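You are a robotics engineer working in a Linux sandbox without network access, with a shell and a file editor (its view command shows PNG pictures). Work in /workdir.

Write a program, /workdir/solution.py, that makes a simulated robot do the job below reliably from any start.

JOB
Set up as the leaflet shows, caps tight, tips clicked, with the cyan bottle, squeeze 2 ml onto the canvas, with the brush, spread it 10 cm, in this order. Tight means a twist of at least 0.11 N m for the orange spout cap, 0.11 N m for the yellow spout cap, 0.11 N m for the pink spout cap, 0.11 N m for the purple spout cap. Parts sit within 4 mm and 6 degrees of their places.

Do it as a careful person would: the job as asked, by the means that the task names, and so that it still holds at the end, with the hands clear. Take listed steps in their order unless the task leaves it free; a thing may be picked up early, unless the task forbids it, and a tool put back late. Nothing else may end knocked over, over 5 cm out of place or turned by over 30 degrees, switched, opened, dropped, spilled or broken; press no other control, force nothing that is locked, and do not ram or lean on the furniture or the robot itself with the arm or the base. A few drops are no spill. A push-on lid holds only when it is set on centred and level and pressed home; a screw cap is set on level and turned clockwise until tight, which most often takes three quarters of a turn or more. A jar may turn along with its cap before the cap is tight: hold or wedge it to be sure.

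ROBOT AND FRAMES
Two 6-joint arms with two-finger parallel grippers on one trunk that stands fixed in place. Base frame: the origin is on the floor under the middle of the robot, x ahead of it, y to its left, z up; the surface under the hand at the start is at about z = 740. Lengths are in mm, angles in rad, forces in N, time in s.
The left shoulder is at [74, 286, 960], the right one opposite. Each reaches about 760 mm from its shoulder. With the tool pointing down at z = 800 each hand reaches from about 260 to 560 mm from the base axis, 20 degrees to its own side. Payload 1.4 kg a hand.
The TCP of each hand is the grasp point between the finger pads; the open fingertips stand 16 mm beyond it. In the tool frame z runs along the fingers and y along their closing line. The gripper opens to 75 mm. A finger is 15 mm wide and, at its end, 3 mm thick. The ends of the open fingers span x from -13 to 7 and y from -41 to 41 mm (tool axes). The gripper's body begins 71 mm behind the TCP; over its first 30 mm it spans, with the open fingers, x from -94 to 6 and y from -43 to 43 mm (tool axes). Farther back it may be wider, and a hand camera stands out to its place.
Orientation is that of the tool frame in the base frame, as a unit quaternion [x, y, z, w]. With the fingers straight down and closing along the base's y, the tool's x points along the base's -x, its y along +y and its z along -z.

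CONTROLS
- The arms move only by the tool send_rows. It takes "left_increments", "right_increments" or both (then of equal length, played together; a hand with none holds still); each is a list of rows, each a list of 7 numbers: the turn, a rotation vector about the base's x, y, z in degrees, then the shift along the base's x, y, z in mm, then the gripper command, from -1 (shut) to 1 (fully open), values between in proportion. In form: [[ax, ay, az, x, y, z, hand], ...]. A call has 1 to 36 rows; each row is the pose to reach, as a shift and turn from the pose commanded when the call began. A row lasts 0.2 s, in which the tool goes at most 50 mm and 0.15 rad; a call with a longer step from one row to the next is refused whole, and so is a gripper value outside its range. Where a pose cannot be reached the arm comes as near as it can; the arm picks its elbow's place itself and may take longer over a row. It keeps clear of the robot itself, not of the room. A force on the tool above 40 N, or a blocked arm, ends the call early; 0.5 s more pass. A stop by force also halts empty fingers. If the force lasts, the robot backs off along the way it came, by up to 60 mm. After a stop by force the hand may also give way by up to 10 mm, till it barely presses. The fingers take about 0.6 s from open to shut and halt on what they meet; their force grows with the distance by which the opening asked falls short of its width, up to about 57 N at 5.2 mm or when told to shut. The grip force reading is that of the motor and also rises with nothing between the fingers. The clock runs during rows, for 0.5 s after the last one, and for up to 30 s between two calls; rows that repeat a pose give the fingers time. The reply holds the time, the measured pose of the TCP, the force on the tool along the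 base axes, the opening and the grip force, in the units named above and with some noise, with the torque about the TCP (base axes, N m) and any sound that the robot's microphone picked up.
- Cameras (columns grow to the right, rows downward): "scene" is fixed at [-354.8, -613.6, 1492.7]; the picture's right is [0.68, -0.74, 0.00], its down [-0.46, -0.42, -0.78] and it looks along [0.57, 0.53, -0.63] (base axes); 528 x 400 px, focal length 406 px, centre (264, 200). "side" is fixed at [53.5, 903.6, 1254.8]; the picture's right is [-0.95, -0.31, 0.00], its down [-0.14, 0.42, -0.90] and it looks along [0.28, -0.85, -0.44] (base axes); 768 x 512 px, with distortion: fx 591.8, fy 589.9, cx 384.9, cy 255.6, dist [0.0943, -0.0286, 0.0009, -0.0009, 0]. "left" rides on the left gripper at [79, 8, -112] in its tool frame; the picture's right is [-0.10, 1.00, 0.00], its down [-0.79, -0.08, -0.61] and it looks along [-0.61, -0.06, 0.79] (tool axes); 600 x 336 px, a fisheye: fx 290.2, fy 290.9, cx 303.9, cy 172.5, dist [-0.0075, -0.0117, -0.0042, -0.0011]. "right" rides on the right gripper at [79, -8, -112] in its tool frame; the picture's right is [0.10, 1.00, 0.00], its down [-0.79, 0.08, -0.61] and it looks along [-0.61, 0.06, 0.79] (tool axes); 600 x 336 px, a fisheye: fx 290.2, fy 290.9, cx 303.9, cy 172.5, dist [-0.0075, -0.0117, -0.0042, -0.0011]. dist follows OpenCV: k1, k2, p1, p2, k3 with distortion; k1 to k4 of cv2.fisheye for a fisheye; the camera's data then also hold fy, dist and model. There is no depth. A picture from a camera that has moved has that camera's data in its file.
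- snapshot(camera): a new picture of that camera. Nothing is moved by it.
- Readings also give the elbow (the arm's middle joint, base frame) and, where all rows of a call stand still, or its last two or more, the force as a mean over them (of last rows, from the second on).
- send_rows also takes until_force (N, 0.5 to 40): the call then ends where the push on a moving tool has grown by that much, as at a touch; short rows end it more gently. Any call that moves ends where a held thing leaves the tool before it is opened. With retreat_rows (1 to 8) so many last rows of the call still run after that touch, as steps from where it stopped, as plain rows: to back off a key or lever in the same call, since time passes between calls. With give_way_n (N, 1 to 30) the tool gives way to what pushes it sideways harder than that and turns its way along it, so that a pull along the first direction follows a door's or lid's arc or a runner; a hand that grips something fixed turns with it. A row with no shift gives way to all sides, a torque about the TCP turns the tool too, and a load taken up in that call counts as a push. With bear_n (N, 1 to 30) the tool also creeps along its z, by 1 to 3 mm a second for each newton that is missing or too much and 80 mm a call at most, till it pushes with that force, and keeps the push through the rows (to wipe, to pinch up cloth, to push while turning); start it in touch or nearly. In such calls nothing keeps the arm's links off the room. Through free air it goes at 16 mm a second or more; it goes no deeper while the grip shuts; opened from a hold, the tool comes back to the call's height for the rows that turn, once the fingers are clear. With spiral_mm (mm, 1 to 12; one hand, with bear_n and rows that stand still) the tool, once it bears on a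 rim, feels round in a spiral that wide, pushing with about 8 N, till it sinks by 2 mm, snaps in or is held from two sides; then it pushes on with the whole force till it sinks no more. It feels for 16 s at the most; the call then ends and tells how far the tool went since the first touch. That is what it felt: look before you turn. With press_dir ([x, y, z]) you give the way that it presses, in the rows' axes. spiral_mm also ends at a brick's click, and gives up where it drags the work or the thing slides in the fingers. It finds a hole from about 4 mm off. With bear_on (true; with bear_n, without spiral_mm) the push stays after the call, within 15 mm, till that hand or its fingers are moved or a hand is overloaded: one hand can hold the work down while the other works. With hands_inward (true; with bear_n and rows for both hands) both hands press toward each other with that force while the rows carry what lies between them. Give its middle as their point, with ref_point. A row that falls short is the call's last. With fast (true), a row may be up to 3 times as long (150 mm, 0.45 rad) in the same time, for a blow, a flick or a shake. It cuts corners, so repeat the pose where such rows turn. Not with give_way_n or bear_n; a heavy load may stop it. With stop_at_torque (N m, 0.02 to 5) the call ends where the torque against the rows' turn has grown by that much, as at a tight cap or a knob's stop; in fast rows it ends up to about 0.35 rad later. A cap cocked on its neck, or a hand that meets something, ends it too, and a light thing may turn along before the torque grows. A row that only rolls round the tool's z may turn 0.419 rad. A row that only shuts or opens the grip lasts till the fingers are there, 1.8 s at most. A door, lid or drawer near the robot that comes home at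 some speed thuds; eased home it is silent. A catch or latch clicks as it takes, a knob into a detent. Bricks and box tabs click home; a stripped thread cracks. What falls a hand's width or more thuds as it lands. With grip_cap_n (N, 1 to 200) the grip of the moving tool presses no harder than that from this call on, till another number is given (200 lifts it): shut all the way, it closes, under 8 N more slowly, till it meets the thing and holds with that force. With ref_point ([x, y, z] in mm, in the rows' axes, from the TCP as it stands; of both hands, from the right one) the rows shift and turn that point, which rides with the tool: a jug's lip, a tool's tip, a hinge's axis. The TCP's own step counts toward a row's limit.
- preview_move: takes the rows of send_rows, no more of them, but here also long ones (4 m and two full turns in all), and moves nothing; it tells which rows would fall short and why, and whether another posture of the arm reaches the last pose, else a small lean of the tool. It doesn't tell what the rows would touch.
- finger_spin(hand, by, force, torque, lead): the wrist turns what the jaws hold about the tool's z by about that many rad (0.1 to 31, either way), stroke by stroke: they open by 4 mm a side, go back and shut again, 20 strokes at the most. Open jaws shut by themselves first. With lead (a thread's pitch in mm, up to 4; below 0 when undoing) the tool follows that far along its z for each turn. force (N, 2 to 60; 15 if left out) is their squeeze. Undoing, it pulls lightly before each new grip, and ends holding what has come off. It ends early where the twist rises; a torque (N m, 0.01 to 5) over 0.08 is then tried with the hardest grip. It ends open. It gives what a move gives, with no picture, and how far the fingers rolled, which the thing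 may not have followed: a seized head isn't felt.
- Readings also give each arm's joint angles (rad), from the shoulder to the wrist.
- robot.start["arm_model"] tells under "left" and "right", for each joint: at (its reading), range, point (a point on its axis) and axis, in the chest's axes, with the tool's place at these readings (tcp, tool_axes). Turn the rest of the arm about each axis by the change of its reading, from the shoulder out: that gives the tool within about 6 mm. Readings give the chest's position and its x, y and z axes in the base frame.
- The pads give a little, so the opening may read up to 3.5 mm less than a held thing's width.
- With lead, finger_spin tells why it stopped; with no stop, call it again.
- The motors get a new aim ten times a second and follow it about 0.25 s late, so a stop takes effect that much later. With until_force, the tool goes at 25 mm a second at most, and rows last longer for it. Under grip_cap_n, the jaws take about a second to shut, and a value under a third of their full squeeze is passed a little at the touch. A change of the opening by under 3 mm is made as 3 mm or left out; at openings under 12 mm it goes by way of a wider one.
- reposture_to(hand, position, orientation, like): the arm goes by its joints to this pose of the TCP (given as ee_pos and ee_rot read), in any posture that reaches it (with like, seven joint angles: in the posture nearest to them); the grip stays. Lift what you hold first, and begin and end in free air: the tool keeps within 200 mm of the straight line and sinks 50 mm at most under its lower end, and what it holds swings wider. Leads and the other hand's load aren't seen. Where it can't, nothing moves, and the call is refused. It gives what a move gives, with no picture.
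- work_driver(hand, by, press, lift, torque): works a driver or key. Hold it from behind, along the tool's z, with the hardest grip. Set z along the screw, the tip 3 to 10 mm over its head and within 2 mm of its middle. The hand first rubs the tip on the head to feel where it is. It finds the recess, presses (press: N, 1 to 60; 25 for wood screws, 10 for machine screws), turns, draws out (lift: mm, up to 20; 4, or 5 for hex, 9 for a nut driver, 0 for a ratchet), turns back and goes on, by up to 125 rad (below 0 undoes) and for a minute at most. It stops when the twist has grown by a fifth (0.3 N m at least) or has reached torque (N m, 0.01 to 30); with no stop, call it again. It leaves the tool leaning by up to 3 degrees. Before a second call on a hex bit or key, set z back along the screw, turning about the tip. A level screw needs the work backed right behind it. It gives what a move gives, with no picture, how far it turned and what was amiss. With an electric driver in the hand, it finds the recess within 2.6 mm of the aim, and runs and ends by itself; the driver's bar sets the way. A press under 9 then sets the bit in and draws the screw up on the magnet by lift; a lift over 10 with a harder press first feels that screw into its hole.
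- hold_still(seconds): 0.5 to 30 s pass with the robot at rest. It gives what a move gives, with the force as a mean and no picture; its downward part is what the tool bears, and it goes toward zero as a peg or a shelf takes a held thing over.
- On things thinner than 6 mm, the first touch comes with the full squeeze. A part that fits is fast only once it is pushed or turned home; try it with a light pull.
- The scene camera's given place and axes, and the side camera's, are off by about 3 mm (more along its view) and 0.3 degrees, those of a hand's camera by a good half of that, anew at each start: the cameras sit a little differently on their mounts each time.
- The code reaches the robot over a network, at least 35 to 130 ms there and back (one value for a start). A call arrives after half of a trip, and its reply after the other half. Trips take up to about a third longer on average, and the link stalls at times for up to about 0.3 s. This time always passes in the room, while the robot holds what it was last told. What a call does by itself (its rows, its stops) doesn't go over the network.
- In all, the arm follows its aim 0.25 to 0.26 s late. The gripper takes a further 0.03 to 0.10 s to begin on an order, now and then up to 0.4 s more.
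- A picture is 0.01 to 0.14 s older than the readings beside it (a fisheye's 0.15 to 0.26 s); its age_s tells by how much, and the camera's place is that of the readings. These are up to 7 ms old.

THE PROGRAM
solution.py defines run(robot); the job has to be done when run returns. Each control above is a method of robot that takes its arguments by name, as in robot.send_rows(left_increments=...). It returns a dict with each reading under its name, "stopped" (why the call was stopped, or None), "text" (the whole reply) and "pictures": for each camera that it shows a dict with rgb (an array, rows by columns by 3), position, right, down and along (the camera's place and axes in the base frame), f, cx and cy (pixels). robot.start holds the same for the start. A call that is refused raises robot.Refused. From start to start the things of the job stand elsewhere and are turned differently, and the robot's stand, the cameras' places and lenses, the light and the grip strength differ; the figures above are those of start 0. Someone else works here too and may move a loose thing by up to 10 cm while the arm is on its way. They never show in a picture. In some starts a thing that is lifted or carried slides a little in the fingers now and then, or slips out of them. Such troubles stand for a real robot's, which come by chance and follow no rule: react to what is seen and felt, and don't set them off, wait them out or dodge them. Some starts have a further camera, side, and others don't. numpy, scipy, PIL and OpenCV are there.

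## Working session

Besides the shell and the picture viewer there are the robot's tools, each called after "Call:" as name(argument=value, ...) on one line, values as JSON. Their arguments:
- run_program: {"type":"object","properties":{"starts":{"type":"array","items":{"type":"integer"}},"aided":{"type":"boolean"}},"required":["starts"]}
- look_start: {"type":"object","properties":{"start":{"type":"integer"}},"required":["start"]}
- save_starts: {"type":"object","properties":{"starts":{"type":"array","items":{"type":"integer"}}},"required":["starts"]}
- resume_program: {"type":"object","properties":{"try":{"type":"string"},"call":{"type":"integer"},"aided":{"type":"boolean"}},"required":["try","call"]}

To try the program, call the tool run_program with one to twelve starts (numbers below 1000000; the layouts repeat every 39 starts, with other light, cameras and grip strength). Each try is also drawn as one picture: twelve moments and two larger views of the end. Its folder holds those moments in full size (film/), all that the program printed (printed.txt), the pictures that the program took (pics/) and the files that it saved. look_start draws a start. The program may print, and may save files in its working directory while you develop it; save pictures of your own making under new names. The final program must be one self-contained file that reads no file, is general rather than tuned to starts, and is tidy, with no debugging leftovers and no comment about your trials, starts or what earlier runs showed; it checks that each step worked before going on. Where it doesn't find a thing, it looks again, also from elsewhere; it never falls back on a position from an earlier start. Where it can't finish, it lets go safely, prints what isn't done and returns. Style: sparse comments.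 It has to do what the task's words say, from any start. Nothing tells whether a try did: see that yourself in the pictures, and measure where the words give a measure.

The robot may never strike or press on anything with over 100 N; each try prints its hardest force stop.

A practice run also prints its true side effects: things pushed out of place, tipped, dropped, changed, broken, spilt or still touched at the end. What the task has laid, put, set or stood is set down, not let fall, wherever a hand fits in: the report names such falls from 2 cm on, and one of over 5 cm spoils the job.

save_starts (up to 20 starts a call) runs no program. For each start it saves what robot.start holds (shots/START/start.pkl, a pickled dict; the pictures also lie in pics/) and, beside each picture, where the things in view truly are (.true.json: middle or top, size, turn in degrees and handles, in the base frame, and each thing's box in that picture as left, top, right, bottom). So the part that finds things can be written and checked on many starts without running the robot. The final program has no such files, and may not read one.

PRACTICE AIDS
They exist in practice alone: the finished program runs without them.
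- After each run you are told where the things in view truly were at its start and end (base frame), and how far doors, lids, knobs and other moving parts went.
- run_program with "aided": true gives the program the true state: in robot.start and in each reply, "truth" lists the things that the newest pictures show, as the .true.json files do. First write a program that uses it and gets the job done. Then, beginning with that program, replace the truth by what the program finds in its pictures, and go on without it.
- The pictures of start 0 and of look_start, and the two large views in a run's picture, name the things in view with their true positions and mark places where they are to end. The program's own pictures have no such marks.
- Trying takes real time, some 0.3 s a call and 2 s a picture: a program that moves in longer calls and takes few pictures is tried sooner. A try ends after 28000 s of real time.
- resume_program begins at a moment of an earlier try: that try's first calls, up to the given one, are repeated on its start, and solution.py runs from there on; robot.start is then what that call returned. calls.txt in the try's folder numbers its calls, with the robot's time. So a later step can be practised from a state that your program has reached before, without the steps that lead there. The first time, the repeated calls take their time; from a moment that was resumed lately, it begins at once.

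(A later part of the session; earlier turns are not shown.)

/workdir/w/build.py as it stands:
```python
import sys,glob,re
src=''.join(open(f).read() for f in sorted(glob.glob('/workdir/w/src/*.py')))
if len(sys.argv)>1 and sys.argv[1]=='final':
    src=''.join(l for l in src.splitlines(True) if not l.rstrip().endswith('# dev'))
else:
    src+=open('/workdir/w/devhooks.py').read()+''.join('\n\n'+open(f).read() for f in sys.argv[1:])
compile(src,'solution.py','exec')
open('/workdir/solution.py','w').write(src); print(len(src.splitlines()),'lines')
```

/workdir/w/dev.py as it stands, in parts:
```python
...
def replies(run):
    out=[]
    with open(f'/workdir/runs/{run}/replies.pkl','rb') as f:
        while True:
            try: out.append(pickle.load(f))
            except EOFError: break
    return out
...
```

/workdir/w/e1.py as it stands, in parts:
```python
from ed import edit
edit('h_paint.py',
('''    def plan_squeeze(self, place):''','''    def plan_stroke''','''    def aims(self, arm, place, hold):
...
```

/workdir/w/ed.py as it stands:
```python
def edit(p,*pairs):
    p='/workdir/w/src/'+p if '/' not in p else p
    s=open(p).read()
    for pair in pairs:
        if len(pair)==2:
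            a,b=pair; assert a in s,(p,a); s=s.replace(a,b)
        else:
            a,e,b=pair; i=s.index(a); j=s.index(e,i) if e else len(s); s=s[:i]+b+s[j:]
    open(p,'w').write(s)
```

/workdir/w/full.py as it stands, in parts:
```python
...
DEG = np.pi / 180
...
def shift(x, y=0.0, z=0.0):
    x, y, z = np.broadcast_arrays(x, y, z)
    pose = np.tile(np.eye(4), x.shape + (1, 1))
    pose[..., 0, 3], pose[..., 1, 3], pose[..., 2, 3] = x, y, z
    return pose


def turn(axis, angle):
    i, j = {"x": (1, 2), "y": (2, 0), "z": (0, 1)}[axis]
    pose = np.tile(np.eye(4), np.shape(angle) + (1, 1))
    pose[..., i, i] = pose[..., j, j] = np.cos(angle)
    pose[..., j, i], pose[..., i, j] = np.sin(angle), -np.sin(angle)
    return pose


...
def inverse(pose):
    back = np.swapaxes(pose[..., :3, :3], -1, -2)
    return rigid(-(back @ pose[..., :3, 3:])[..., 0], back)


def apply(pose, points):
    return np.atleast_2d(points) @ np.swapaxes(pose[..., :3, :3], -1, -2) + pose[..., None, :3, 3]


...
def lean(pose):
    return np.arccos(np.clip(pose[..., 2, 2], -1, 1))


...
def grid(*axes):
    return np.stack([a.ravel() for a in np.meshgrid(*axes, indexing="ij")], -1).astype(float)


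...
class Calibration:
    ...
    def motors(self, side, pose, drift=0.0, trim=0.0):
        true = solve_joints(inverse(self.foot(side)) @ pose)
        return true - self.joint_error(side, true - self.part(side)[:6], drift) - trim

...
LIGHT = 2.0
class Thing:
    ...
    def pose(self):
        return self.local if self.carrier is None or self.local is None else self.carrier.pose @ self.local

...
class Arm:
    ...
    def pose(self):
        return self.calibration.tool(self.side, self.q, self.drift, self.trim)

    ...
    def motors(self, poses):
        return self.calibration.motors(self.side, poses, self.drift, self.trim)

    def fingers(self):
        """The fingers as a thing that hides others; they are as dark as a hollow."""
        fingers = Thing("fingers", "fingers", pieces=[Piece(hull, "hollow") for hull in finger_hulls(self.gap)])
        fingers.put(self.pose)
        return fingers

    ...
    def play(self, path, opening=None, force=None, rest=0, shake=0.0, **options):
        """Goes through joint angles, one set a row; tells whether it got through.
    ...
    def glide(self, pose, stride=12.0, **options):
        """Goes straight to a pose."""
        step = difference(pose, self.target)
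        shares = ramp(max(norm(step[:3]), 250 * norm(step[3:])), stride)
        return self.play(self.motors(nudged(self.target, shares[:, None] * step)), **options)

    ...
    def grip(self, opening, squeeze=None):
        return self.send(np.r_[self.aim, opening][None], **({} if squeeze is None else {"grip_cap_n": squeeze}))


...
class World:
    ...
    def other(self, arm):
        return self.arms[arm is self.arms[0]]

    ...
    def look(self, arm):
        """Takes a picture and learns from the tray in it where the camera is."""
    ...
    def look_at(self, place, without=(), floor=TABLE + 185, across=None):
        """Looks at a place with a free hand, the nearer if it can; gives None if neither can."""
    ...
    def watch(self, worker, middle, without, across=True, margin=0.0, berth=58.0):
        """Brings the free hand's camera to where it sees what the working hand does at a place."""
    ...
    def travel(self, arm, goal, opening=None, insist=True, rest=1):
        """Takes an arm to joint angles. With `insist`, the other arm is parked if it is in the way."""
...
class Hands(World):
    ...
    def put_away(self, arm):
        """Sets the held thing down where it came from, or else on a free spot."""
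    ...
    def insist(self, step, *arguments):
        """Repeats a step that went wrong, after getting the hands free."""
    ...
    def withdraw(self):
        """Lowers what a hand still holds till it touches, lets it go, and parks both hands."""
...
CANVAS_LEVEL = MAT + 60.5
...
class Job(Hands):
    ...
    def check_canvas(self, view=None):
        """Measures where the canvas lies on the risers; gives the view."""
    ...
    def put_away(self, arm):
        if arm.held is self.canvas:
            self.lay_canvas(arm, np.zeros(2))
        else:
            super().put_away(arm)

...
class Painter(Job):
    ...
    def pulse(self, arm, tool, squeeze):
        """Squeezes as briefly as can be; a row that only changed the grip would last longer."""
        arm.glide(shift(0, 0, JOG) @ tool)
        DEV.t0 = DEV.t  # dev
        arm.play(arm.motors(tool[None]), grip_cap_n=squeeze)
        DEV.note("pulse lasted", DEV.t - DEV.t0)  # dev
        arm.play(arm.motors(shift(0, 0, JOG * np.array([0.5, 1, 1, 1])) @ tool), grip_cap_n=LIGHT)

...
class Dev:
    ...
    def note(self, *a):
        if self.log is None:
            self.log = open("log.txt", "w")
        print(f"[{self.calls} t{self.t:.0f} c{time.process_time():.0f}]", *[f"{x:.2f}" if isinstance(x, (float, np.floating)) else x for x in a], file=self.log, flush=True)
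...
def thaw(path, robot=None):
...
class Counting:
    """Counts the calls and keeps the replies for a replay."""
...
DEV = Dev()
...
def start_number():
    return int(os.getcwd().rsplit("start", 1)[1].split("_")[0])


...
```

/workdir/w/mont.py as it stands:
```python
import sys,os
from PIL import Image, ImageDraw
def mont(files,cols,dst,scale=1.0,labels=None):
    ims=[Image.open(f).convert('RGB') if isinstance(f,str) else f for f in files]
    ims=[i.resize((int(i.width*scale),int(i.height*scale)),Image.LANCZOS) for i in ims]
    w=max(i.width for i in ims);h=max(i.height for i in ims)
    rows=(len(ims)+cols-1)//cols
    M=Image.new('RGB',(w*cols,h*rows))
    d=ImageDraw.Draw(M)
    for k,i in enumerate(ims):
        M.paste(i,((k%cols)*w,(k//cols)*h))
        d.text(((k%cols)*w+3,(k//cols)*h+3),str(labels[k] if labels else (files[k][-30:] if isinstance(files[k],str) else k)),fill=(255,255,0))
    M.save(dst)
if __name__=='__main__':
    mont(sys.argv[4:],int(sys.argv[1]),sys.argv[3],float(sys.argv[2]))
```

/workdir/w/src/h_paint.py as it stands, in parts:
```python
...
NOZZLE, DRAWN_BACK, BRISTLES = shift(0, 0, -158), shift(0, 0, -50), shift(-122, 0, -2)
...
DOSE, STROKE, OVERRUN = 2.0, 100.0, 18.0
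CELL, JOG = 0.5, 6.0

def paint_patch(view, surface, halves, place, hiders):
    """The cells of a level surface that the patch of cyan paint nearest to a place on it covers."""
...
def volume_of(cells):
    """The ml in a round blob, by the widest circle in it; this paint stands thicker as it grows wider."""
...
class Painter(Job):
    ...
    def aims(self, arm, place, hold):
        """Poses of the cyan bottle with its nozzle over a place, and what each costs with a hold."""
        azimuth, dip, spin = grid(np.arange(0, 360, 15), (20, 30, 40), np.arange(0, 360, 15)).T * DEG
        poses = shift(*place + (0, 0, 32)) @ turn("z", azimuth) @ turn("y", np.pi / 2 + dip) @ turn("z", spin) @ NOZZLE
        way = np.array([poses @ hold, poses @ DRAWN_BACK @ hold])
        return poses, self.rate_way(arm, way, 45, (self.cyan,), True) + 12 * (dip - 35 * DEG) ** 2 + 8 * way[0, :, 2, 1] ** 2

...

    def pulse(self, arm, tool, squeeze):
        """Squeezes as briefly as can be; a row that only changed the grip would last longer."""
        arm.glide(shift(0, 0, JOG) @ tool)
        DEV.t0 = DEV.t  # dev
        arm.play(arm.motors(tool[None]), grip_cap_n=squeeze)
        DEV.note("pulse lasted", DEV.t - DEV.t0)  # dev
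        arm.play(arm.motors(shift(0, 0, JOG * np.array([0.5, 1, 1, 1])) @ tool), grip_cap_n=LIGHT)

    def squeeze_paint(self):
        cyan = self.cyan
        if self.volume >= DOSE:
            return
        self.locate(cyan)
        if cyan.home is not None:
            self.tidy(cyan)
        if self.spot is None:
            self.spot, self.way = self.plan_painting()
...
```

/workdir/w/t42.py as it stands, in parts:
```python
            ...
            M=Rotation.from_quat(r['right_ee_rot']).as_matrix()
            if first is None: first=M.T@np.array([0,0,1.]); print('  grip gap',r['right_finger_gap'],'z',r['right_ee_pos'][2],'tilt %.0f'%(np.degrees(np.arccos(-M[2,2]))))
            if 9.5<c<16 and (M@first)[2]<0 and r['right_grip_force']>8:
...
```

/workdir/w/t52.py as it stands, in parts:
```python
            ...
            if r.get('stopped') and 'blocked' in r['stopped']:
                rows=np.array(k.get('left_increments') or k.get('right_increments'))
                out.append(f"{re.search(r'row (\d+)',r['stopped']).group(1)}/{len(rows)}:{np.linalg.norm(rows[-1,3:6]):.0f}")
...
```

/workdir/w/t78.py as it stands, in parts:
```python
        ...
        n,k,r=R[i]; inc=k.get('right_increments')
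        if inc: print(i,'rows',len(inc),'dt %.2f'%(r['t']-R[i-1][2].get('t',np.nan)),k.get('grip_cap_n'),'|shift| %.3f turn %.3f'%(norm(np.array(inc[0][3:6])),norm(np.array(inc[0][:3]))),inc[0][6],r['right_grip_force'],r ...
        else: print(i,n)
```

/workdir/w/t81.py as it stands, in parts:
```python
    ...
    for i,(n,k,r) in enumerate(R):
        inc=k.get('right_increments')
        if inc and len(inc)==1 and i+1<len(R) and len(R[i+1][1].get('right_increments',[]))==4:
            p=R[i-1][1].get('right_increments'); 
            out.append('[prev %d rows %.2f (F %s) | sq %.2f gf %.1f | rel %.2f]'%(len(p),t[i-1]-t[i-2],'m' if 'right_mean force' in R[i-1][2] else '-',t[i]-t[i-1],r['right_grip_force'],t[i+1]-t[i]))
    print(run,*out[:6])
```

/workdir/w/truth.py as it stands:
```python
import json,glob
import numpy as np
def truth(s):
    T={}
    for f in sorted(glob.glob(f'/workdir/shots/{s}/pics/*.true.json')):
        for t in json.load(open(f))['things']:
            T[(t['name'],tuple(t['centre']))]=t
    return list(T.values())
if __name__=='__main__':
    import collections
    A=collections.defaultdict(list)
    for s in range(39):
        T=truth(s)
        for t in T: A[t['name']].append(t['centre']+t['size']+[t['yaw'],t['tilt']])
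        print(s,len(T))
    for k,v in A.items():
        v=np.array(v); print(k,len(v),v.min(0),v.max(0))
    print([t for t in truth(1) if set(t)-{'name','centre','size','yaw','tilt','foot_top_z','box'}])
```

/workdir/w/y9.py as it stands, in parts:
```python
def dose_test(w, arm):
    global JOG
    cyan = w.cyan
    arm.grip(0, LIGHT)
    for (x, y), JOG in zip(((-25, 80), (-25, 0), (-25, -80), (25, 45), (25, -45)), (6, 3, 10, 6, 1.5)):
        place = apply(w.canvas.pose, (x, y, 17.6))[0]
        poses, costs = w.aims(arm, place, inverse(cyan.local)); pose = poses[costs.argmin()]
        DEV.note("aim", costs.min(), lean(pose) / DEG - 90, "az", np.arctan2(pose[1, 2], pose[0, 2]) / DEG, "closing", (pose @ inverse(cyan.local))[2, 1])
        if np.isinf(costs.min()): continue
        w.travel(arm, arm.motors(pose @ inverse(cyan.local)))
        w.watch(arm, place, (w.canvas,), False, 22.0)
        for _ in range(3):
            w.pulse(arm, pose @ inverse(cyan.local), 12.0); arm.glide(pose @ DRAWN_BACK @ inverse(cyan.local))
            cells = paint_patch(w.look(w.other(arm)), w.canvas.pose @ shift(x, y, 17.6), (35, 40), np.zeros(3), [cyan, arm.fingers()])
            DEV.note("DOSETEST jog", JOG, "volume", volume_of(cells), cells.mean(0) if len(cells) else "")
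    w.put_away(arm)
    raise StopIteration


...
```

Call:
run_program(starts=[13,22], aided=true)

```text
start 13: the program ran to its end; ended at 540 s after 254 calls; force stops 0; side effects: spilled 21 ml or g; something was spilt; picture: runs/031_start13/film.png
truly, at the start (base frame, mm): stool riser middle [302.0, 311.0, 770.0], turned 124.0 degrees; stool riser middle [407.0, 270.0, 770.0], turned -93.0 degrees; stool riser middle [335.0, 395.0, 770.0], turned 115.0 degrees; stool riser middle [330.0, 216.0, 770.0], turned -82.0 degrees; canvas middle [510.0, 335.0, 799.0], turned -90.0 degrees; short orange bottle middle [324.0, -399.0, 795.0], turned 18.0 degrees; short yellow bottle middle [481.0, -394.0, 795.0], turned 91.0 degrees; short pink bottle middle [679.0, -204.0, 795.0], turned 170.0 degrees; short purple bottle middle [331.0, -247.0, 795.0], turned -89.0 degrees; small drip cup middle [528.0, -243.0, 770.0], turned -176.0 degrees; orange spout cap middle [259.0, -231.0, 760.0], turned 91.0 degrees; orange spout tip middle [392.0, -439.0, 749.0], turned 27.0 degrees; yellow spout cap middle [327.0, -319.0, 760.0], turned -79.0 degrees; yellow spout tip middle [402.0, -388.0, 749.0], turned -49.0 degrees; pink spout cap middle [628.0, -484.0, 760.0], turned 137.0 degrees; pink spout tip middle [631.0, -423.0, 749.0], turned 23.0 degrees
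truly, at the end (base frame, mm): stool riser middle [385.0, 105.0, 784.0], turned 90.0 degrees; stool riser middle [387.0, -104.0, 784.0], turned -90.0 degrees; stool riser middle [471.0, 105.0, 784.0], turned 90.0 degrees; stool riser middle [471.0, -104.0, 784.0], turned 180.0 degrees; canvas middle [430.0, 2.0, 823.0], turned -89.0 degrees; short orange bottle middle [324.0, -399.0, 795.0], turned 18.0 degrees; short yellow bottle middle [481.0, -394.0, 795.0], turned 91.0 degrees; short pink bottle middle [679.0, -204.0, 795.0], turned 170.0 degrees; short purple bottle middle [331.0, -247.0, 795.0], turned -89.0 degrees; small drip cup middle [528.0, -243.0, 770.0], turned -176.0 degrees; orange spout cap middle [259.0, -231.0, 760.0], turned 91.0 degrees; orange spout tip middle [392.0, -439.0, 749.0], turned 27.0 degrees; yellow spout cap middle [327.0, -319.0, 760.0], turned -79.0 degrees; yellow spout tip middle [402.0, -388.0, 749.0], turned -49.0 degrees; pink spout cap middle [628.0, -484.0, 760.0], turned 137.0 degrees; pink spout tip middle [631.0, -423.0, 749.0], turned 23.0 degrees

start 22: the program ran to its end; ended at 575 s after 267 calls; force stops 0; side effects: spilled 15 ml or g; something was spilt; picture: runs/031_start22/film.png
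truly, at the start (base frame, mm): stool riser middle [279.0, 304.0, 770.0], turned -178.0 degrees; stool riser middle [263.0, 471.0, 770.0], turned -74.0 degrees; stool riser middle [239.0, 229.0, 770.0], turned -153.0 degrees; stool riser middle [348.0, 394.0, 770.0], turned -144.0 degrees; canvas middle [460.0, 385.0, 799.0], turned -90.0 degrees; short orange bottle middle [227.0, -448.0, 795.0], turned 11.0 degrees; short yellow bottle middle [247.0, -234.0, 795.0], turned -153.0 degrees; short pink bottle middle [321.0, -198.0, 795.0], turned -170.0 degrees; short purple bottle middle [337.0, -356.0, 795.0], turned -99.0 degrees; small drip cup middle [453.0, -391.0, 770.0], turned 66.0 degrees; orange spout cap middle [581.0, -202.0, 760.0], turned 23.0 degrees; orange spout tip middle [187.0, -12.0, 749.0], turned -165.0 degrees; yellow spout cap middle [463.0, -279.0, 760.0], turned 146.0 degrees; yellow spout tip middle [375.0, -225.0, 749.0], turned -65.0 degrees; pink spout cap middle [337.0, -438.0, 760.0], turned 87.0 degrees; pink spout tip middle [489.0, -198.0, 749.0], turned 161.0 degrees
truly, at the end (base frame, mm): stool riser middle [419.0, 156.0, 784.0], turned -180.0 degrees; stool riser middle [337.0, -55.0, 784.0], turned -90.0 degrees; stool riser middle [336.0, 156.0, 784.0], turned -179.0 degrees; stool riser middle [421.0, -54.0, 784.0], turned 180.0 degrees; canvas middle [381.0, 50.0, 823.0], turned -89.0 degrees; short orange bottle middle [227.0, -448.0, 795.0], turned 11.0 degrees; short yellow bottle middle [247.0, -234.0, 795.0], turned -153.0 degrees; short pink bottle middle [321.0, -198.0, 795.0], turned -170.0 degrees; short purple bottle middle [337.0, -356.0, 795.0], turned -99.0 degrees; small drip cup middle [453.0, -391.0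, 770.0], turned 66.0 degrees; orange spout cap middle [581.0, -202.0, 760.0], turned 23.0 degrees; orange spout tip middle [187.0, -12.0, 749.0], turned -165.0 degrees; yellow spout cap middle [463.0, -279.0, 760.0], turned 146.0 degrees; yellow spout tip middle [375.0, -225.0, 749.0], turned -65.0 degrees; pink spout cap middle [337.0, -438.0, 760.0], turned 87.0 degrees; pink spout tip middle [489.0, -198.0, 749.0], turned 161.0 degrees
```

```bash
cd /workdir/w; for s in 13 22; do grep "aim \|pulse lasted\|DOSETEST\|TROUBLE\|grip_cap_n': 1[26]" ../runs/031_start$s/log.txt | sed -E "s/^\[[0-9]+ t[0-9]+ c[0-9]+\] +//; s/sent.*gap ([0-9.]+)0 gf ([0-9.]+)0 .*grip_cap_n': ([0-9.]+).*/c\3:\2/; s/pulse lasted/dt/; s/DOSETEST //; s/\[ *([-0-9]+)\.[0-9]* +([-0-9]+)\.[0-9]* .*/(\1,\2)/" | tr '\n' ' ' | sed 's/aim/\naim/g' | cut -c1-300; echo; done; python mont.py 2 1.3 /tmp/m.png ../runs/031_start13/film/11*.png ../runs/031_start22/film/11*.png
```

```text
c16.0:17.4 
aim 2.93 20.00 az -45.00 closing 0.32 c12.0:10.9 dt 1.30 jog 6 volume 1.66 (14,-12) c12.0:10.8 dt 1.30 jog 6 volume 3.45 (13,-10) c12.0:10.9 dt 1.00 jog 6 volume 4.93 (12,-9) 
aim 1.66 30.00 az 135.00 closing -0.15 c12.0:11.3 dt 1.30 jog 3 volume 2.00 (-11,13) c12.0:10.7 dt 1.30 jog 3 volume 4.14 (-10,12) c12.0:11.2 dt 1.30 jog 3 volume 6.58 (-8,11) 
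aim 1.21 30.00 az -60.00 closing 0.07 c12.0:11.2 dt 1.30 jog 10 volume 1.19 (7,-7) c12.0:11.3 dt 1.30 jog 10 volume 2.37 (5,-6) c12.0:10.8 dt 1.30 jog 10 volume 4.02 (6,-7) 
aim 2.72 20.00 az -60.00 closing 0.08 c12.0:10.8 dt 0.80 jog 6 volume 0.90 (6,-9) c12.0:11.0 dt 1.30 jog 6 volume 2.48 (6,-5) c12.0:11.5 dt 1.30 jog 6 volume 4.02 (6,-5) 
aim 1.44 30.00 az -60.00 closing 0.07 c12.0:11.2 dt 1.30 jog 1.50 volume 1.34 (6,-5) c12.0:11.1 dt 1.30 jog 1.50 volume 2.83 (5,-5) c12.0:10.6 dt 1.40 jog 1.50 volume 4.31 (5,-4) 

c16.0:15.6 
aim 1.88 30.00 az 150.00 closing -0.22 c12.0:10.6 dt 1.00 jog 6 volume 1.09 (-18,10) c12.0:10.3 dt 1.40 jog 6 volume 2.76 (-17,11) c12.0:10.4 dt 0.90 jog 6 volume 4.04 (-17,11) 
aim 1.36 30.00 az 150.00 closing -0.00 c12.0:9.8 dt 0.80 jog 3 volume 1.15 (-17,11) c12.0:10.4 dt 1.30 jog 3 volume 2.80 (-16,11) c12.0:9.4 dt 1.40 jog 3 volume 4.82 (-16,11) 
aim 1.11 30.00 az 135.00 closing -0.00 c12.0:9.7 dt 0.90 jog 10 volume 1.09 (-14,19) c12.0:9.9 dt 1.40 jog 10 volume 2.92 (-12,18) c12.0:9.5 dt 1.40 jog 10 volume 5.05 (-12,17) 
aim 2.27 30.00 az -45.00 closing 0.22 c12.0:10.1 dt 0.80 jog 6 volume 0.52 (13,-5) c12.0:9.6 dt 1.40 jog 6 volume 1.31 (10,-6) c12.0:10.4 dt 0.90 jog 6 volume 1.88 (10,-5) 
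aim 1.41 30.00 az 135.00 closing -0.00 c12.0:10.0 dt 0.90 jog 1.50 volume 0.67 (-9,13) c12.0:10.3 dt 1.40 jog 1.50 volume 1.61 (-7,11) c12.0:9.9 dt 0.90 jog 1.50 volume 2.48 (-7,11) 
```

View /tmp/m.png

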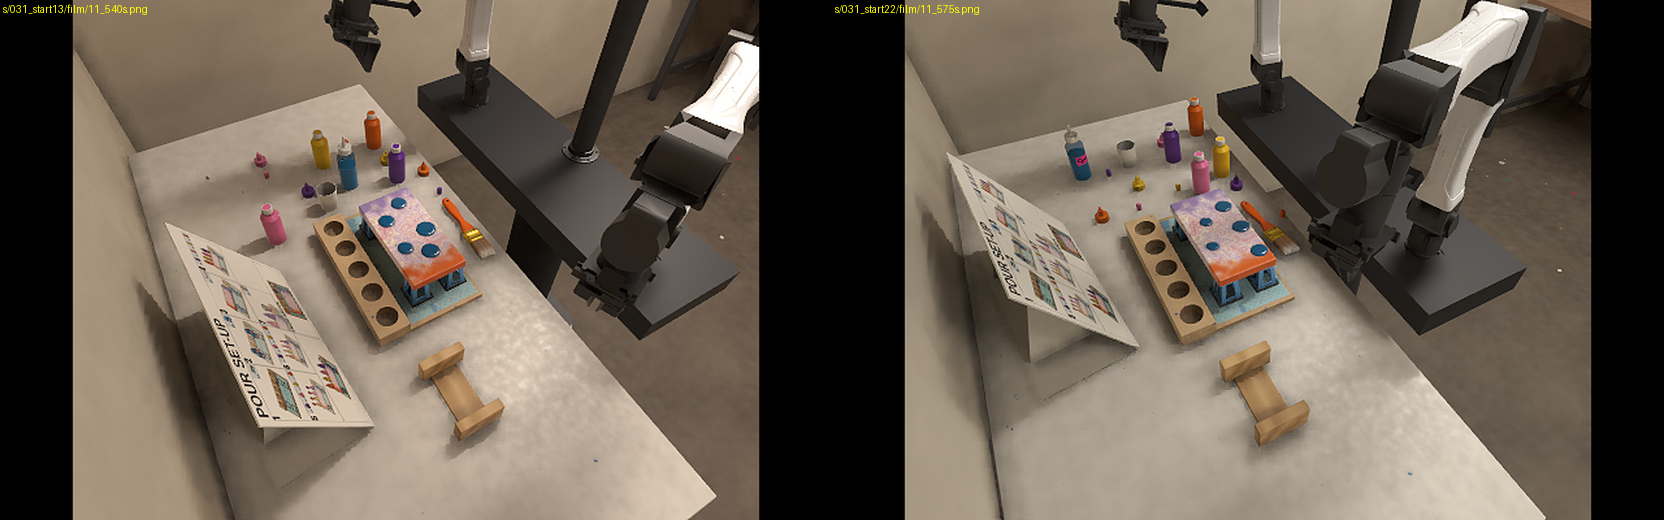

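```bash
cd /workdir/runs; ls 024_start36 | head -30 | tr '\n' ' '; tail -3 024_start36/printed.txt; tail -2 024_start36/calls.txt | cut -c1-200; grep -rl "spill" --include=*.txt --include=*.json . /workdir/w/*.txt /workdir/w/*.md 2>/dev/null | head; ls /workdir/w/*.md /workdir/w/*.txt 2>/dev/null; grep "DOSE" 025_start16/log.txt | cut -c1-120; grep -l "DOSETEST\|blob diameter" */log.txt | tr '\n' ' '
```

```text
calls.txt film film.png log.txt pics printed.txt replies.pkl solution.py state_canvas.pkl state_end.pkl state_paint.pkl state_risers.pkl state_survey.pkl v 259 586.0 s send_rows
260 591.4 s send_rows
/workdir/w/log.txt
[1069 t2252 c217] DOSETEST dip 50 closing -0.00 volume 1.79 [ 4.8  -7.81  1.  ] az -60.00
[1074 t2259 c217] DOSETEST dip 50 closing -0.00 volume 3.06 [ 4.18 -5.93  1.  ] az -60.00
[1082 t2277 c218] DOSETEST dip 30 closing -0.00 volume 1.77 [  5.99 -11.18   1.  ] az -60.00
[1087 t2284 c218] DOSETEST dip 30 closing -0.00 volume 4.04 [  5.65 -11.17   1.  ] az -60.00
[1096 t2312 c219] DOSETEST dip 15 closing 0.00 volume 0.71 [-21.16  12.99   1.  ] az 150.00
[1101 t2319 c219] DOSETEST dip 15 closing 0.00 volume 0.95 [-19.64  10.9    1.  ] az 150.00
[1109 t2338 c220] DOSETEST dip 30 closing 0.75 volume 1.48 [17.    5.57  1.  ] az 0.00
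[1114 t2345 c220] DOSETEST dip 30 closing 0.75 volume 1.99 [15.74  7.06  1.  ] az 0.00
[1123 t2371 c221] DOSETEST dip 50 closing -0.49 volume 1.48 [-4.77 11.05  1.  ] az 120.00
[1128 t2377 c221] DOSETEST dip 50 closing -0.49 volume 2.89 [-2.39 10.62  1.  ] az 120.00
[1135 t2395 c222] DOSETEST dip 0 closing 0.17 volume 0.24 [ 23.53 -16.77   1.  ] az -30.00
[1140 t2402 c222] DOSETEST dip 0 closing 0.17 volume 0.61 [ 21.43 -14.42   1.  ] az -30.00
[1146 t2412 c223] DOSETEST dip 40 closing 0.26 volume 1.64 [ 9.57 -6.63  1.  ] az -45.00
[1151 t2419 c223] DOSETEST dip 40 closing 0.26 volume 3.12 [-2.81 -9.51  1.  ] az -45.00
[1151 t2419 c223] DOSETEST none 60 0.00 inf
024_start0/log.txt 024_start1/log.txt 024_start15/log.txt 024_start3/log.txt 024_start36/log.txt 024_start6/log.txt 025_start13/log.txt 025_start16/log.txt 025_start17/log.txt 025_start18/log.txt 025_start19/log.txt 025_start20/log.txt 025_start21/log.txt 025_start22/log.txt 025_start24/log.txt 025_start26/log.txt 029_start13/log.txt 029_start17/log.txt 029_start22/log.txt 029_start25/log.txt 029_start26/log.txt 029_start28/log.txt 031_start13/log.txt 031_start22/log.txt 
```

```bash
cd /workdir/w; cat > t83.py <<'E'
from dev import *
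import collections
for run in sys.argv[1:]:
    R=replies(run); H=collections.defaultdict(list)
    for i in range(2,len(R)):
        n,k,r=R[i]; p=R[i-1]
        if n!='send_rows' or p[0]!='send_rows': continue
        inc=np.array(k.get('right_increments') or k.get('left_increments'))
        extra=r['t']-p[2]['t']-0.2*len(inc)
        key=('rows1' if len(inc)==1 else 'rows2-4' if len(inc)<5 else 'many', k.get('grip_cap_n'), 'still' if np.abs(inc[:,:6]).max()<1e-6 else 'move')
        H[key].append(round(extra,1))
    for k,v in H.items(): print(run,k,sorted(collections.Counter(v).items())[:12])
E
python t83.py 031_start13 031_start22 030_start13 | cut -c1-220; python - <<'E'
import sys; sys.path.insert(0,'/workdir/w')
from dev import *
for run in '031_start13','031_start22':
    R=replies(run)
    for i,(n,k,r) in enumerate(R):
        if k.get('grip_cap_n')==12:
            p=R[i-1][2]; print(run[-2:],i,'dt %.1f'%(r['t']-p['t']),'gap',p['right_finger_gap'],r['right_finger_gap'],R[i+1][2]['right_finger_gap'],'gf',p['right_grip_force'],r['right_grip_force'],'moved',np.round(np.array(r['right_ee_pos'])-p['right_ee_pos'],1),'t %.1f'%p['t'])
E
```

```text
031_start13 ('many', None, 'move') [(0.5, 5), (0.6, 35), (0.7, 12), (0.8, 5), (0.9, 4), (30.6, 1)]
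031_start13 ('rows1', 25.0, 'still') [(1.4, 1), (1.5, 2), (1.6, 1)]
031_start13 ('rows2-4', None, 'move') [(0.6, 7), (0.7, 1), (0.8, 2), (0.9, 1)]
031_start13 ('rows1', None, 'still') [(0.8, 5)]
031_start13 ('rows1', 200.0, 'still') [(0.8, 2)]
031_start13 ('rows1', 16.0, 'still') [(1.8, 1)]
031_start13 ('rows1', 12.0, 'move') [(0.6, 1), (0.8, 1), (1.1, 12), (1.2, 1)]
031_start13 ('rows2-4', 2.0, 'move') [(0.6, 15)]
031_start22 ('many', None, 'move') [(0.6, 17), (0.7, 31), (0.8, 12), (0.9, 2), (1.6, 1), (2.3, 1), (30.7, 1)]
031_start22 ('rows1', 25.0, 'still') [(1.3, 4)]
031_start22 ('rows2-4', None, 'move') [(0.6, 4), (0.7, 7), (0.8, 1)]
031_start22 ('rows1', None, 'still') [(0.8, 3), (0.9, 2)]
031_start22 ('rows1', 200.0, 'still') [(0.9, 2)]
031_start22 ('rows1', 16.0, 'still') [(1.7, 1)]
031_start22 ('rows1', 12.0, 'move') [(0.6, 2), (0.7, 5), (0.8, 1), (1.1, 1), (1.2, 6)]
031_start22 ('rows2-4', 2.0, 'move') [(0.6, 6), (0.7, 8), (0.8, 1)]
030_start13 ('many', None, 'move') [(0.5, 1), (0.6, 7), (0.7, 1), (30.6, 1)]
030_start13 ('rows1', 2, 'still') [(0.6, 6), (1.1, 2), (1.7, 2), (2.4, 2)]
030_start13 ('rows1', 4, 'still') [(0.6, 1), (1.6, 1), (2.1, 1)]
030_start13 ('rows1', 6, 'still') [(0.6, 1), (2.3, 1)]
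030_start13 ('rows1', 8, 'still') [(0.6, 2), (1.1, 1), (2.3, 1)]
030_start13 ('rows1', 9, 'still') [(0.6, 1)]
030_start13 ('rows1', None, 'still') [(1.0, 1), (1.8, 3), (1.9, 9)]
030_start13 ('rows1', 7, 'still') [(0.5, 1), (1.2, 1), (1.6, 1)]
030_start13 ('rows1', 5, 'still') [(2.1, 1)]
030_start13 ('rows1', 12, 'still') [(1.6, 1), (1.9, 1)]
030_start13 ('rows1', 20, 'still') [(1.8, 1)]
030_start13 ('rows2-4', None, 'move') [(0.6, 1)]
13 165 dt 1.3 gap 42.8 42.8 42.8 gf 6.4 10.9 moved [-0.9  0.2 -1.5] t 381.2
13 170 dt 1.3 gap 42.8 42.8 42.8 gf 6.2 10.8 moved [ 1.3 -2.2 -7.2] t 388.2
13 175 dt 1.0 gap 42.8 42.8 42.8 gf 5.7 10.9 moved [ 2.6 -2.3 -4.5] t 395.2
13 182 dt 1.3 gap 42.6 42.6 42.6 gf 4.9 11.3 moved [ 0.6  0.7 -0.2] t 414.0
13 187 dt 1.3 gap 42.6 42.6 42.6 gf 5.5 10.7 moved [-1.2  2.1 -0.7] t 420.9
13 192 dt 1.3 gap 42.6 42.6 42.6 gf 6.2 11.2 moved [-0.4  1.1 -4.3] t 427.7
13 199 dt 1.3 gap 42.6 42.6 42.6 gf 5.7 11.2 moved [ 1.   0.2 -3.9] t 446.6
13 204 dt 1.3 gap 42.6 42.6 42.6 gf 5.4 11.3 moved [  1.2  -1.1 -10.4] t 453.2
13 209 dt 1.3 gap 42.6 42.6 42.6 gf 6.1 10.8 moved [ 1.7 -1.6 -9.5] t 459.7
13 216 dt 0.8 gap 42.6 42.6 42.6 gf 5.9 10.8 moved [ 0.9 -0.6 -3.4] t 471.6
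13 221 dt 1.3 gap 42.6 42.6 42.6 gf 6.3 11.0 moved [ 1.7 -1.2 -4.9] t 477.9
13 226 dt 1.3 gap 42.6 42.6 42.6 gf 6.2 11.5 moved [ 2.3 -0.7 -4.9] t 484.6
13 232 dt 1.3 gap 42.6 42.6 42.6 gf 5.6 11.2 moved [ 0.1 -0.3 -0.4] t 494.4
13 237 dt 1.3 gap 42.6 42.6 42.6 gf 6.2 11.1 moved [ 0.9 -0.3 -2.6] t 501.1
13 242 dt 1.4 gap 42.6 42.6 42.6 gf 6.0 10.6 moved [ 2.3 -0.8 -1.4] t 507.8
22 176 dt 1.0 gap 43.3 43.3 43.3 gf 5.7 10.6 moved [-0.3  0.1 -3.9] t 405.7
22 181 dt 1.4 gap 43.3 43.3 43.3 gf 5.7 10.3 moved [-1.8  1.6 -6.5] t 412.1
22 186 dt 0.9 gap 43.3 43.3 43.3 gf 5.1 10.4 moved [-0.7  1.5 -6. ] t 419.0
22 193 dt 0.8 gap 43.3 43.3 43.3 gf 5.9 9.8 moved [-0.4 -0.7 -3.2] t 431.6
22 198 dt 1.3 gap 43.3 43.3 43.3 gf 5.6 10.4 moved [-1.3  3.1 -3. ] t 438.1
22 203 dt 1.4 gap 43.3 43.3 43.3 gf 5.5 9.4 moved [-2.   2.1 -2.1] t 445.1
22 209 dt 0.9 gap 43.3 43.3 43.3 gf 5.9 9.7 moved [-0.1  1.3 -2.1] t 454.7
22 214 dt 1.4 gap 43.3 43.3 43.3 gf 5.8 9.9 moved [-0.7  1.6 -8.4] t 461.3
22 219 dt 1.4 gap 43.3 43.3 43.3 gf 5.6 9.5 moved [-0.3  1.8 -9.4] t 468.2
22 228 dt 0.8 gap 42.6 42.6 42.6 gf 2.9 10.1 moved [0.5 1.6 0.5] t 495.0
22 233 dt 1.4 gap 42.6 42.6 42.6 gf 5.0 9.6 moved [ 1.3 -1.6 -6.5] t 501.3
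22 238 dt 0.9 gap 42.6 42.6 42.6 gf 5.5 10.4 moved [ 1.1 -1.6 -6.4] t 508.3
22 246 dt 0.9 gap 42.6 42.6 42.6 gf 4.8 10.0 moved [0.6 0.1 1.3] t 530.5
22 251 dt 1.4 gap 42.6 42.6 42.6 gf 5.0 10.3 moved [-0.7  0.9 -2.1] t 537.4
22 256 dt 0.9 gap 42.6 42.6 42.6 gf 5.3 9.9 moved [-0.9  1.3 -1.9] t 544.5
```

```bash
cd /workdir/w; cat > e2.py <<'E'
from ed import edit
edit('h_paint.py',
('''    def pulse(self, arm, tool, squeeze):''','''    def squeeze_paint''','''    def pulse(self, arm, tool, squeeze):
        """Squeezes briefly; the hand keeps moving, since rows that only change the grip last longer."""
        arm.glide(shift(0, 0, JOG) @ tool)
        DEV.t0 = DEV.t  # dev
        arm.play(arm.motors(shift(0, 0, [JOG / 2, 0]) @ tool), grip_cap_n=squeeze)
        DEV.note("pulse lasted", DEV.t - DEV.t0)  # dev
        arm.play(arm.motors(shift(0, 0, [JOG / 2, JOG, JOG, JOG]) @ tool), grip_cap_n=LIGHT)

'''),
('''shift(*place + (0, 0, 32)) @ turn("z", azimuth) @ turn("y", np.pi / 2 + dip)''','''shift(*place) @ turn("z", azimuth) @ shift(-THROW, 0, 32) @ turn("y", np.pi / 2 + dip)'''),
('CELL, JOG = 0.5, 6.0','CELL, JOG, THROW = 0.5, 4.0, 13.0'))
E
python e2.py; grep "STEP squeez" ../runs/031_start*/log.txt; cat > y9.py <<'E'
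def dose_test(w, arm):
    cyan = w.cyan
    arm.grip(0, LIGHT)
    spots = grid((-27, 27), (-90, -30, 30, 90), [17.6])
    for spot in spots:
        place = apply(w.canvas.pose, spot)[0]
        poses, costs = w.aims(arm, place, inverse(cyan.local)); pose = poses[costs.argmin()]
        DEV.note("aim", costs.min(), lean(pose) / DEG - 90, "az", np.arctan2(pose[1, 2], pose[0, 2]) / DEG, "closing", (pose @ inverse(cyan.local))[2, 1])
        if np.isinf(costs.min()): continue
        w.travel(arm, arm.motors(pose @ inverse(cyan.local)))
        w.watch(arm, place, (w.canvas,), False, 22.0)
        for _ in range(2):
            w.pulse(arm, pose @ inverse(cyan.local), 12.0); arm.glide(pose @ DRAWN_BACK @ inverse(cyan.local))
            cells = paint_patch(w.look(w.other(arm)), w.canvas.pose @ shift(*spot), (35, 36), np.zeros(3), [cyan, arm.fingers()])
            DEV.note("DOSETEST volume", volume_of(cells), cells.mean(0) if len(cells) else "")
    w.put_away(arm)
    for _ in range(2):
        view = w.check_canvas() if _ == 0 else w.look_at(apply(w.canvas.pose, (0, 0, 18))[0], (w.canvas,), CANVAS_LEVEL + 100, view.eye)
        DEV.note("FINAL", np.array([volume_of(paint_patch(view, w.canvas.pose @ shift(*spot), (35, 36), np.zeros(3), [])) for spot in spots]))
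    raise StopIteration


def run(robot):
    w = thaw(f"/workdir/runs/031_start{start_number()}/state_canvas.pkl", Counting(robot))
    DEV.dose_test = dose_test
    try:
        w.insist(w.squeeze_paint)
    except StopIteration:
        pass
    w.withdraw()
E
python build.py y9.py
```

```text
../runs/031_start13/log.txt:[151 t339 c61] STEP squeezing the paint
../runs/031_start22/log.txt:[163 t368 c68] STEP squeezing the paint
2487 lines
```

Call:
resume_program(try="031_start13", call=151, aided=true)

```text
start 13: the program ran to its end; ended at 625 s after 127 calls; force stops 0; side effects: spilled 17 ml or g; something was spilt; picture: runs/032_start13/film.png
truly, at the start (base frame, mm): stool riser middle [302.0, 311.0, 770.0], turned 124.0 degrees; stool riser middle [407.0, 270.0, 770.0], turned -93.0 degrees; stool riser middle [335.0, 395.0, 770.0], turned 115.0 degrees; stool riser middle [330.0, 216.0, 770.0], turned -82.0 degrees; canvas middle [510.0, 335.0, 799.0], turned -90.0 degrees; short orange bottle middle [324.0, -399.0, 795.0], turned 18.0 degrees; short yellow bottle middle [481.0, -394.0, 795.0], turned 91.0 degrees; short pink bottle middle [679.0, -204.0, 795.0], turned 170.0 degrees; short purple bottle middle [331.0, -247.0, 795.0], turned -89.0 degrees; small drip cup middle [528.0, -243.0, 770.0], turned -176.0 degrees; orange spout cap middle [259.0, -231.0, 760.0], turned 91.0 degrees; orange spout tip middle [392.0, -439.0, 749.0], turned 27.0 degrees; yellow spout cap middle [327.0, -319.0, 760.0], turned -79.0 degrees; yellow spout tip middle [402.0, -388.0, 749.0], turned -49.0 degrees; pink spout cap middle [628.0, -484.0, 760.0], turned 137.0 degrees; pink spout tip middle [631.0, -423.0, 749.0], turned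 23.0 degrees
truly, at the end (base frame, mm): stool riser middle [385.0, 105.0, 784.0], turned 90.0 degrees; stool riser middle [387.0, -104.0, 784.0], turned -90.0 degrees; stool riser middle [471.0, 105.0, 784.0], turned 90.0 degrees; stool riser middle [471.0, -104.0, 784.0], turned 180.0 degrees; canvas middle [430.0, 2.0, 823.0], turned -89.0 degrees; short orange bottle middle [324.0, -399.0, 795.0], turned 18.0 degrees; short yellow bottle middle [481.0, -394.0, 795.0], turned 91.0 degrees; short pink bottle middle [679.0, -204.0, 795.0], turned 170.0 degrees; short purple bottle middle [331.0, -247.0, 795.0], turned -89.0 degrees; small drip cup middle [528.0, -243.0, 770.0], turned -176.0 degrees; orange spout cap middle [259.0, -231.0, 760.0], turned 91.0 degrees; orange spout tip middle [392.0, -439.0, 749.0], turned 27.0 degrees; yellow spout cap middle [327.0, -319.0, 760.0], turned -79.0 degrees; yellow spout tip middle [402.0, -388.0, 749.0], turned -49.0 degrees; pink spout cap middle [628.0, -484.0, 760.0], turned 137.0 degrees; pink spout tip middle [631.0, -423.0, 749.0], turned 23.0 degrees
```

Call:
resume_program(try="031_start22", call=163, aided=true)

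```text
start 22: the program ran to its end; ended at 609 s after 120 calls; force stops 0; side effects: spilled 11 ml or g; something was spilt; picture: runs/033_start22/film.png
truly, at the start (base frame, mm): stool riser middle [279.0, 304.0, 770.0], turned -178.0 degrees; stool riser middle [263.0, 471.0, 770.0], turned -74.0 degrees; stool riser middle [239.0, 229.0, 770.0], turned -153.0 degrees; stool riser middle [348.0, 394.0, 770.0], turned -144.0 degrees; canvas middle [460.0, 385.0, 799.0], turned -90.0 degrees; short orange bottle middle [227.0, -448.0, 795.0], turned 11.0 degrees; short yellow bottle middle [247.0, -234.0, 795.0], turned -153.0 degrees; short pink bottle middle [321.0, -198.0, 795.0], turned -170.0 degrees; short purple bottle middle [337.0, -356.0, 795.0], turned -99.0 degrees; small drip cup middle [453.0, -391.0, 770.0], turned 66.0 degrees; orange spout cap middle [581.0, -202.0, 760.0], turned 23.0 degrees; orange spout tip middle [187.0, -12.0, 749.0], turned -165.0 degrees; yellow spout cap middle [463.0, -279.0, 760.0], turned 146.0 degrees; yellow spout tip middle [375.0, -225.0, 749.0], turned -65.0 degrees; pink spout cap middle [337.0, -438.0, 760.0], turned 87.0 degrees; pink spout tip middle [489.0, -198.0, 749.0], turned 161.0 degrees
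truly, at the end (base frame, mm): stool riser middle [419.0, 156.0, 784.0], turned -180.0 degrees; stool riser middle [337.0, -55.0, 784.0], turned -90.0 degrees; stool riser middle [336.0, 156.0, 784.0], turned -179.0 degrees; stool riser middle [421.0, -54.0, 784.0], turned 180.0 degrees; canvas middle [381.0, 50.0, 823.0], turned -89.0 degrees; short orange bottle middle [227.0, -448.0, 795.0], turned 11.0 degrees; short yellow bottle middle [247.0, -234.0, 795.0], turned -153.0 degrees; short pink bottle middle [321.0, -198.0, 795.0], turned -170.0 degrees; short purple bottle middle [337.0, -356.0, 795.0], turned -99.0 degrees; small drip cup middle [453.0, -391.0, 770.0], turned 66.0 degrees; orange spout cap middle [581.0, -202.0, 760.0], turned 23.0 degrees; orange spout tip middle [187.0, -12.0, 749.0], turned -165.0 degrees; yellow spout cap middle [463.0, -279.0, 760.0], turned 146.0 degrees; yellow spout tip middle [375.0, -225.0, 749.0], turned -65.0 degrees; pink spout cap middle [337.0, -438.0, 760.0], turned 87.0 degrees; pink spout tip middle [489.0, -198.0, 749.0], turned 161.0 degrees
```

```bash
cd /workdir/w; for s in 032_start13 033_start22; do grep "aim \|pulse lasted\|DOSETEST\|TROUBLE\|FINAL" ../runs/$s/log.txt | sed -E "s/^\[[0-9]+ t[0-9]+ c[0-9]+\] +//; s/pulse lasted/dt/; s/DOSETEST //; s/\[ *([-0-9]+)\.[0-9]* +([-0-9]+)\.[0-9]* +1\. *\]/(\1,\2)/" | tr '\n' ' ' | sed 's/aim/\naim/g; s/FINAL/\nFINAL/g' | cut -c1-300; echo; done; ls ../runs/032_start13/v | tail -5; python mont.py 2 0.8 /tmp/m.png $(ls ../runs/032_start13/v/[0-9]*.jpg | tail -2) $(ls ../runs/033_start22/v/[0-9]*.jpg | tail -2)
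```

```text
aim 1.23 30.00 az -60.00 closing 0.07 dt 1.00 volume 1.77 (0,1) dt 1.00 volume 3.72 (-0,2) 
aim 1.51 30.00 az 135.00 closing 0.07 dt 1.00 volume 1.30 (-2,2) dt 1.00 volume 2.72 (-0,1) 
aim 1.64 30.00 az 135.00 closing -0.15 dt 1.00 volume 1.30 (1,0) dt 1.00 volume 2.55 (2,1) 
aim 3.11 20.00 az -45.00 closing 0.32 dt 0.90 volume 0.92 (-2,2) dt 1.00 volume 1.95 (-2,1) 
aim 1.50 30.00 az -60.00 closing 0.07 dt 1.00 volume 0.94 (0,7) dt 1.00 volume 1.92 (0,9) 
aim 1.49 30.00 az -60.00 closing 0.07 dt 1.00 volume 1.10 (-1,3) dt 0.90 volume 1.92 (-2,5) 
aim 2.13 30.00 az 135.00 closing -0.15 dt 1.20 volume 0.94 (2,0) dt 1.00 volume 2.18 (3,-0) 
aim 3.09 30.00 az -45.00 closing 0.29 dt 1.00 volume 0.82 (-3,0) dt 0.90 volume 1.93 (-4,2) 
FINAL [3.22 2.62 2.35 1.82 1.61 1.77 2.1  1.76] 
FINAL [3.34 2.76 2.62 2.07 1.76 1.99 2.29 1.92] 


aim 1.13 30.00 az 135.00 closing -0.00 dt 1.10 volume 1.25 (-6,7) dt 1.10 volume 2.47 (-5,8) 
aim 1.22 30.00 az -45.00 closing -0.00 dt 1.00 volume 0.94 (6,-3) dt 1.00 volume 2.17 (4,-1) 
aim 1.54 30.00 az 150.00 closing -0.00 dt 1.10 volume 0.57 (-2,3) dt 1.10 volume 1.36 (-0,1) 
aim 1.95 30.00 az 150.00 closing -0.23 dt 1.10 volume 0.64 (-2,-1) dt 1.10 volume 1.51 (-1,-2) 
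aim 1.29 30.00 az 135.00 closing -0.00 dt 1.10 volume 0.64 (-3,-0) dt 1.00 volume 1.23 (-2,-0) 
aim 1.67 30.00 az 135.00 closing -0.00 dt 1.00 volume 0.55 (2,0) dt 1.10 volume 1.30 (0,1) 
aim 1.97 30.00 az 135.00 closing -0.23 dt 1.10 volume 0.61 (-3,-1) dt 1.10 volume 1.48 (-4,-1) 
aim 3.10 30.00 az 135.00 closing -0.43 dt 1.10 volume 0.83 (-5,-7) dt 1.10 volume 1.36 (-3,-6) 
FINAL [2.04 1.66 1.15 1.09 1.26 1.09 1.16 1.09] 
FINAL [2.26 1.77 1.23 1.36 1.22 1.23 1.3  1.17] 

p076.png
p077.png
p078.png
p080.png
p081.png
```

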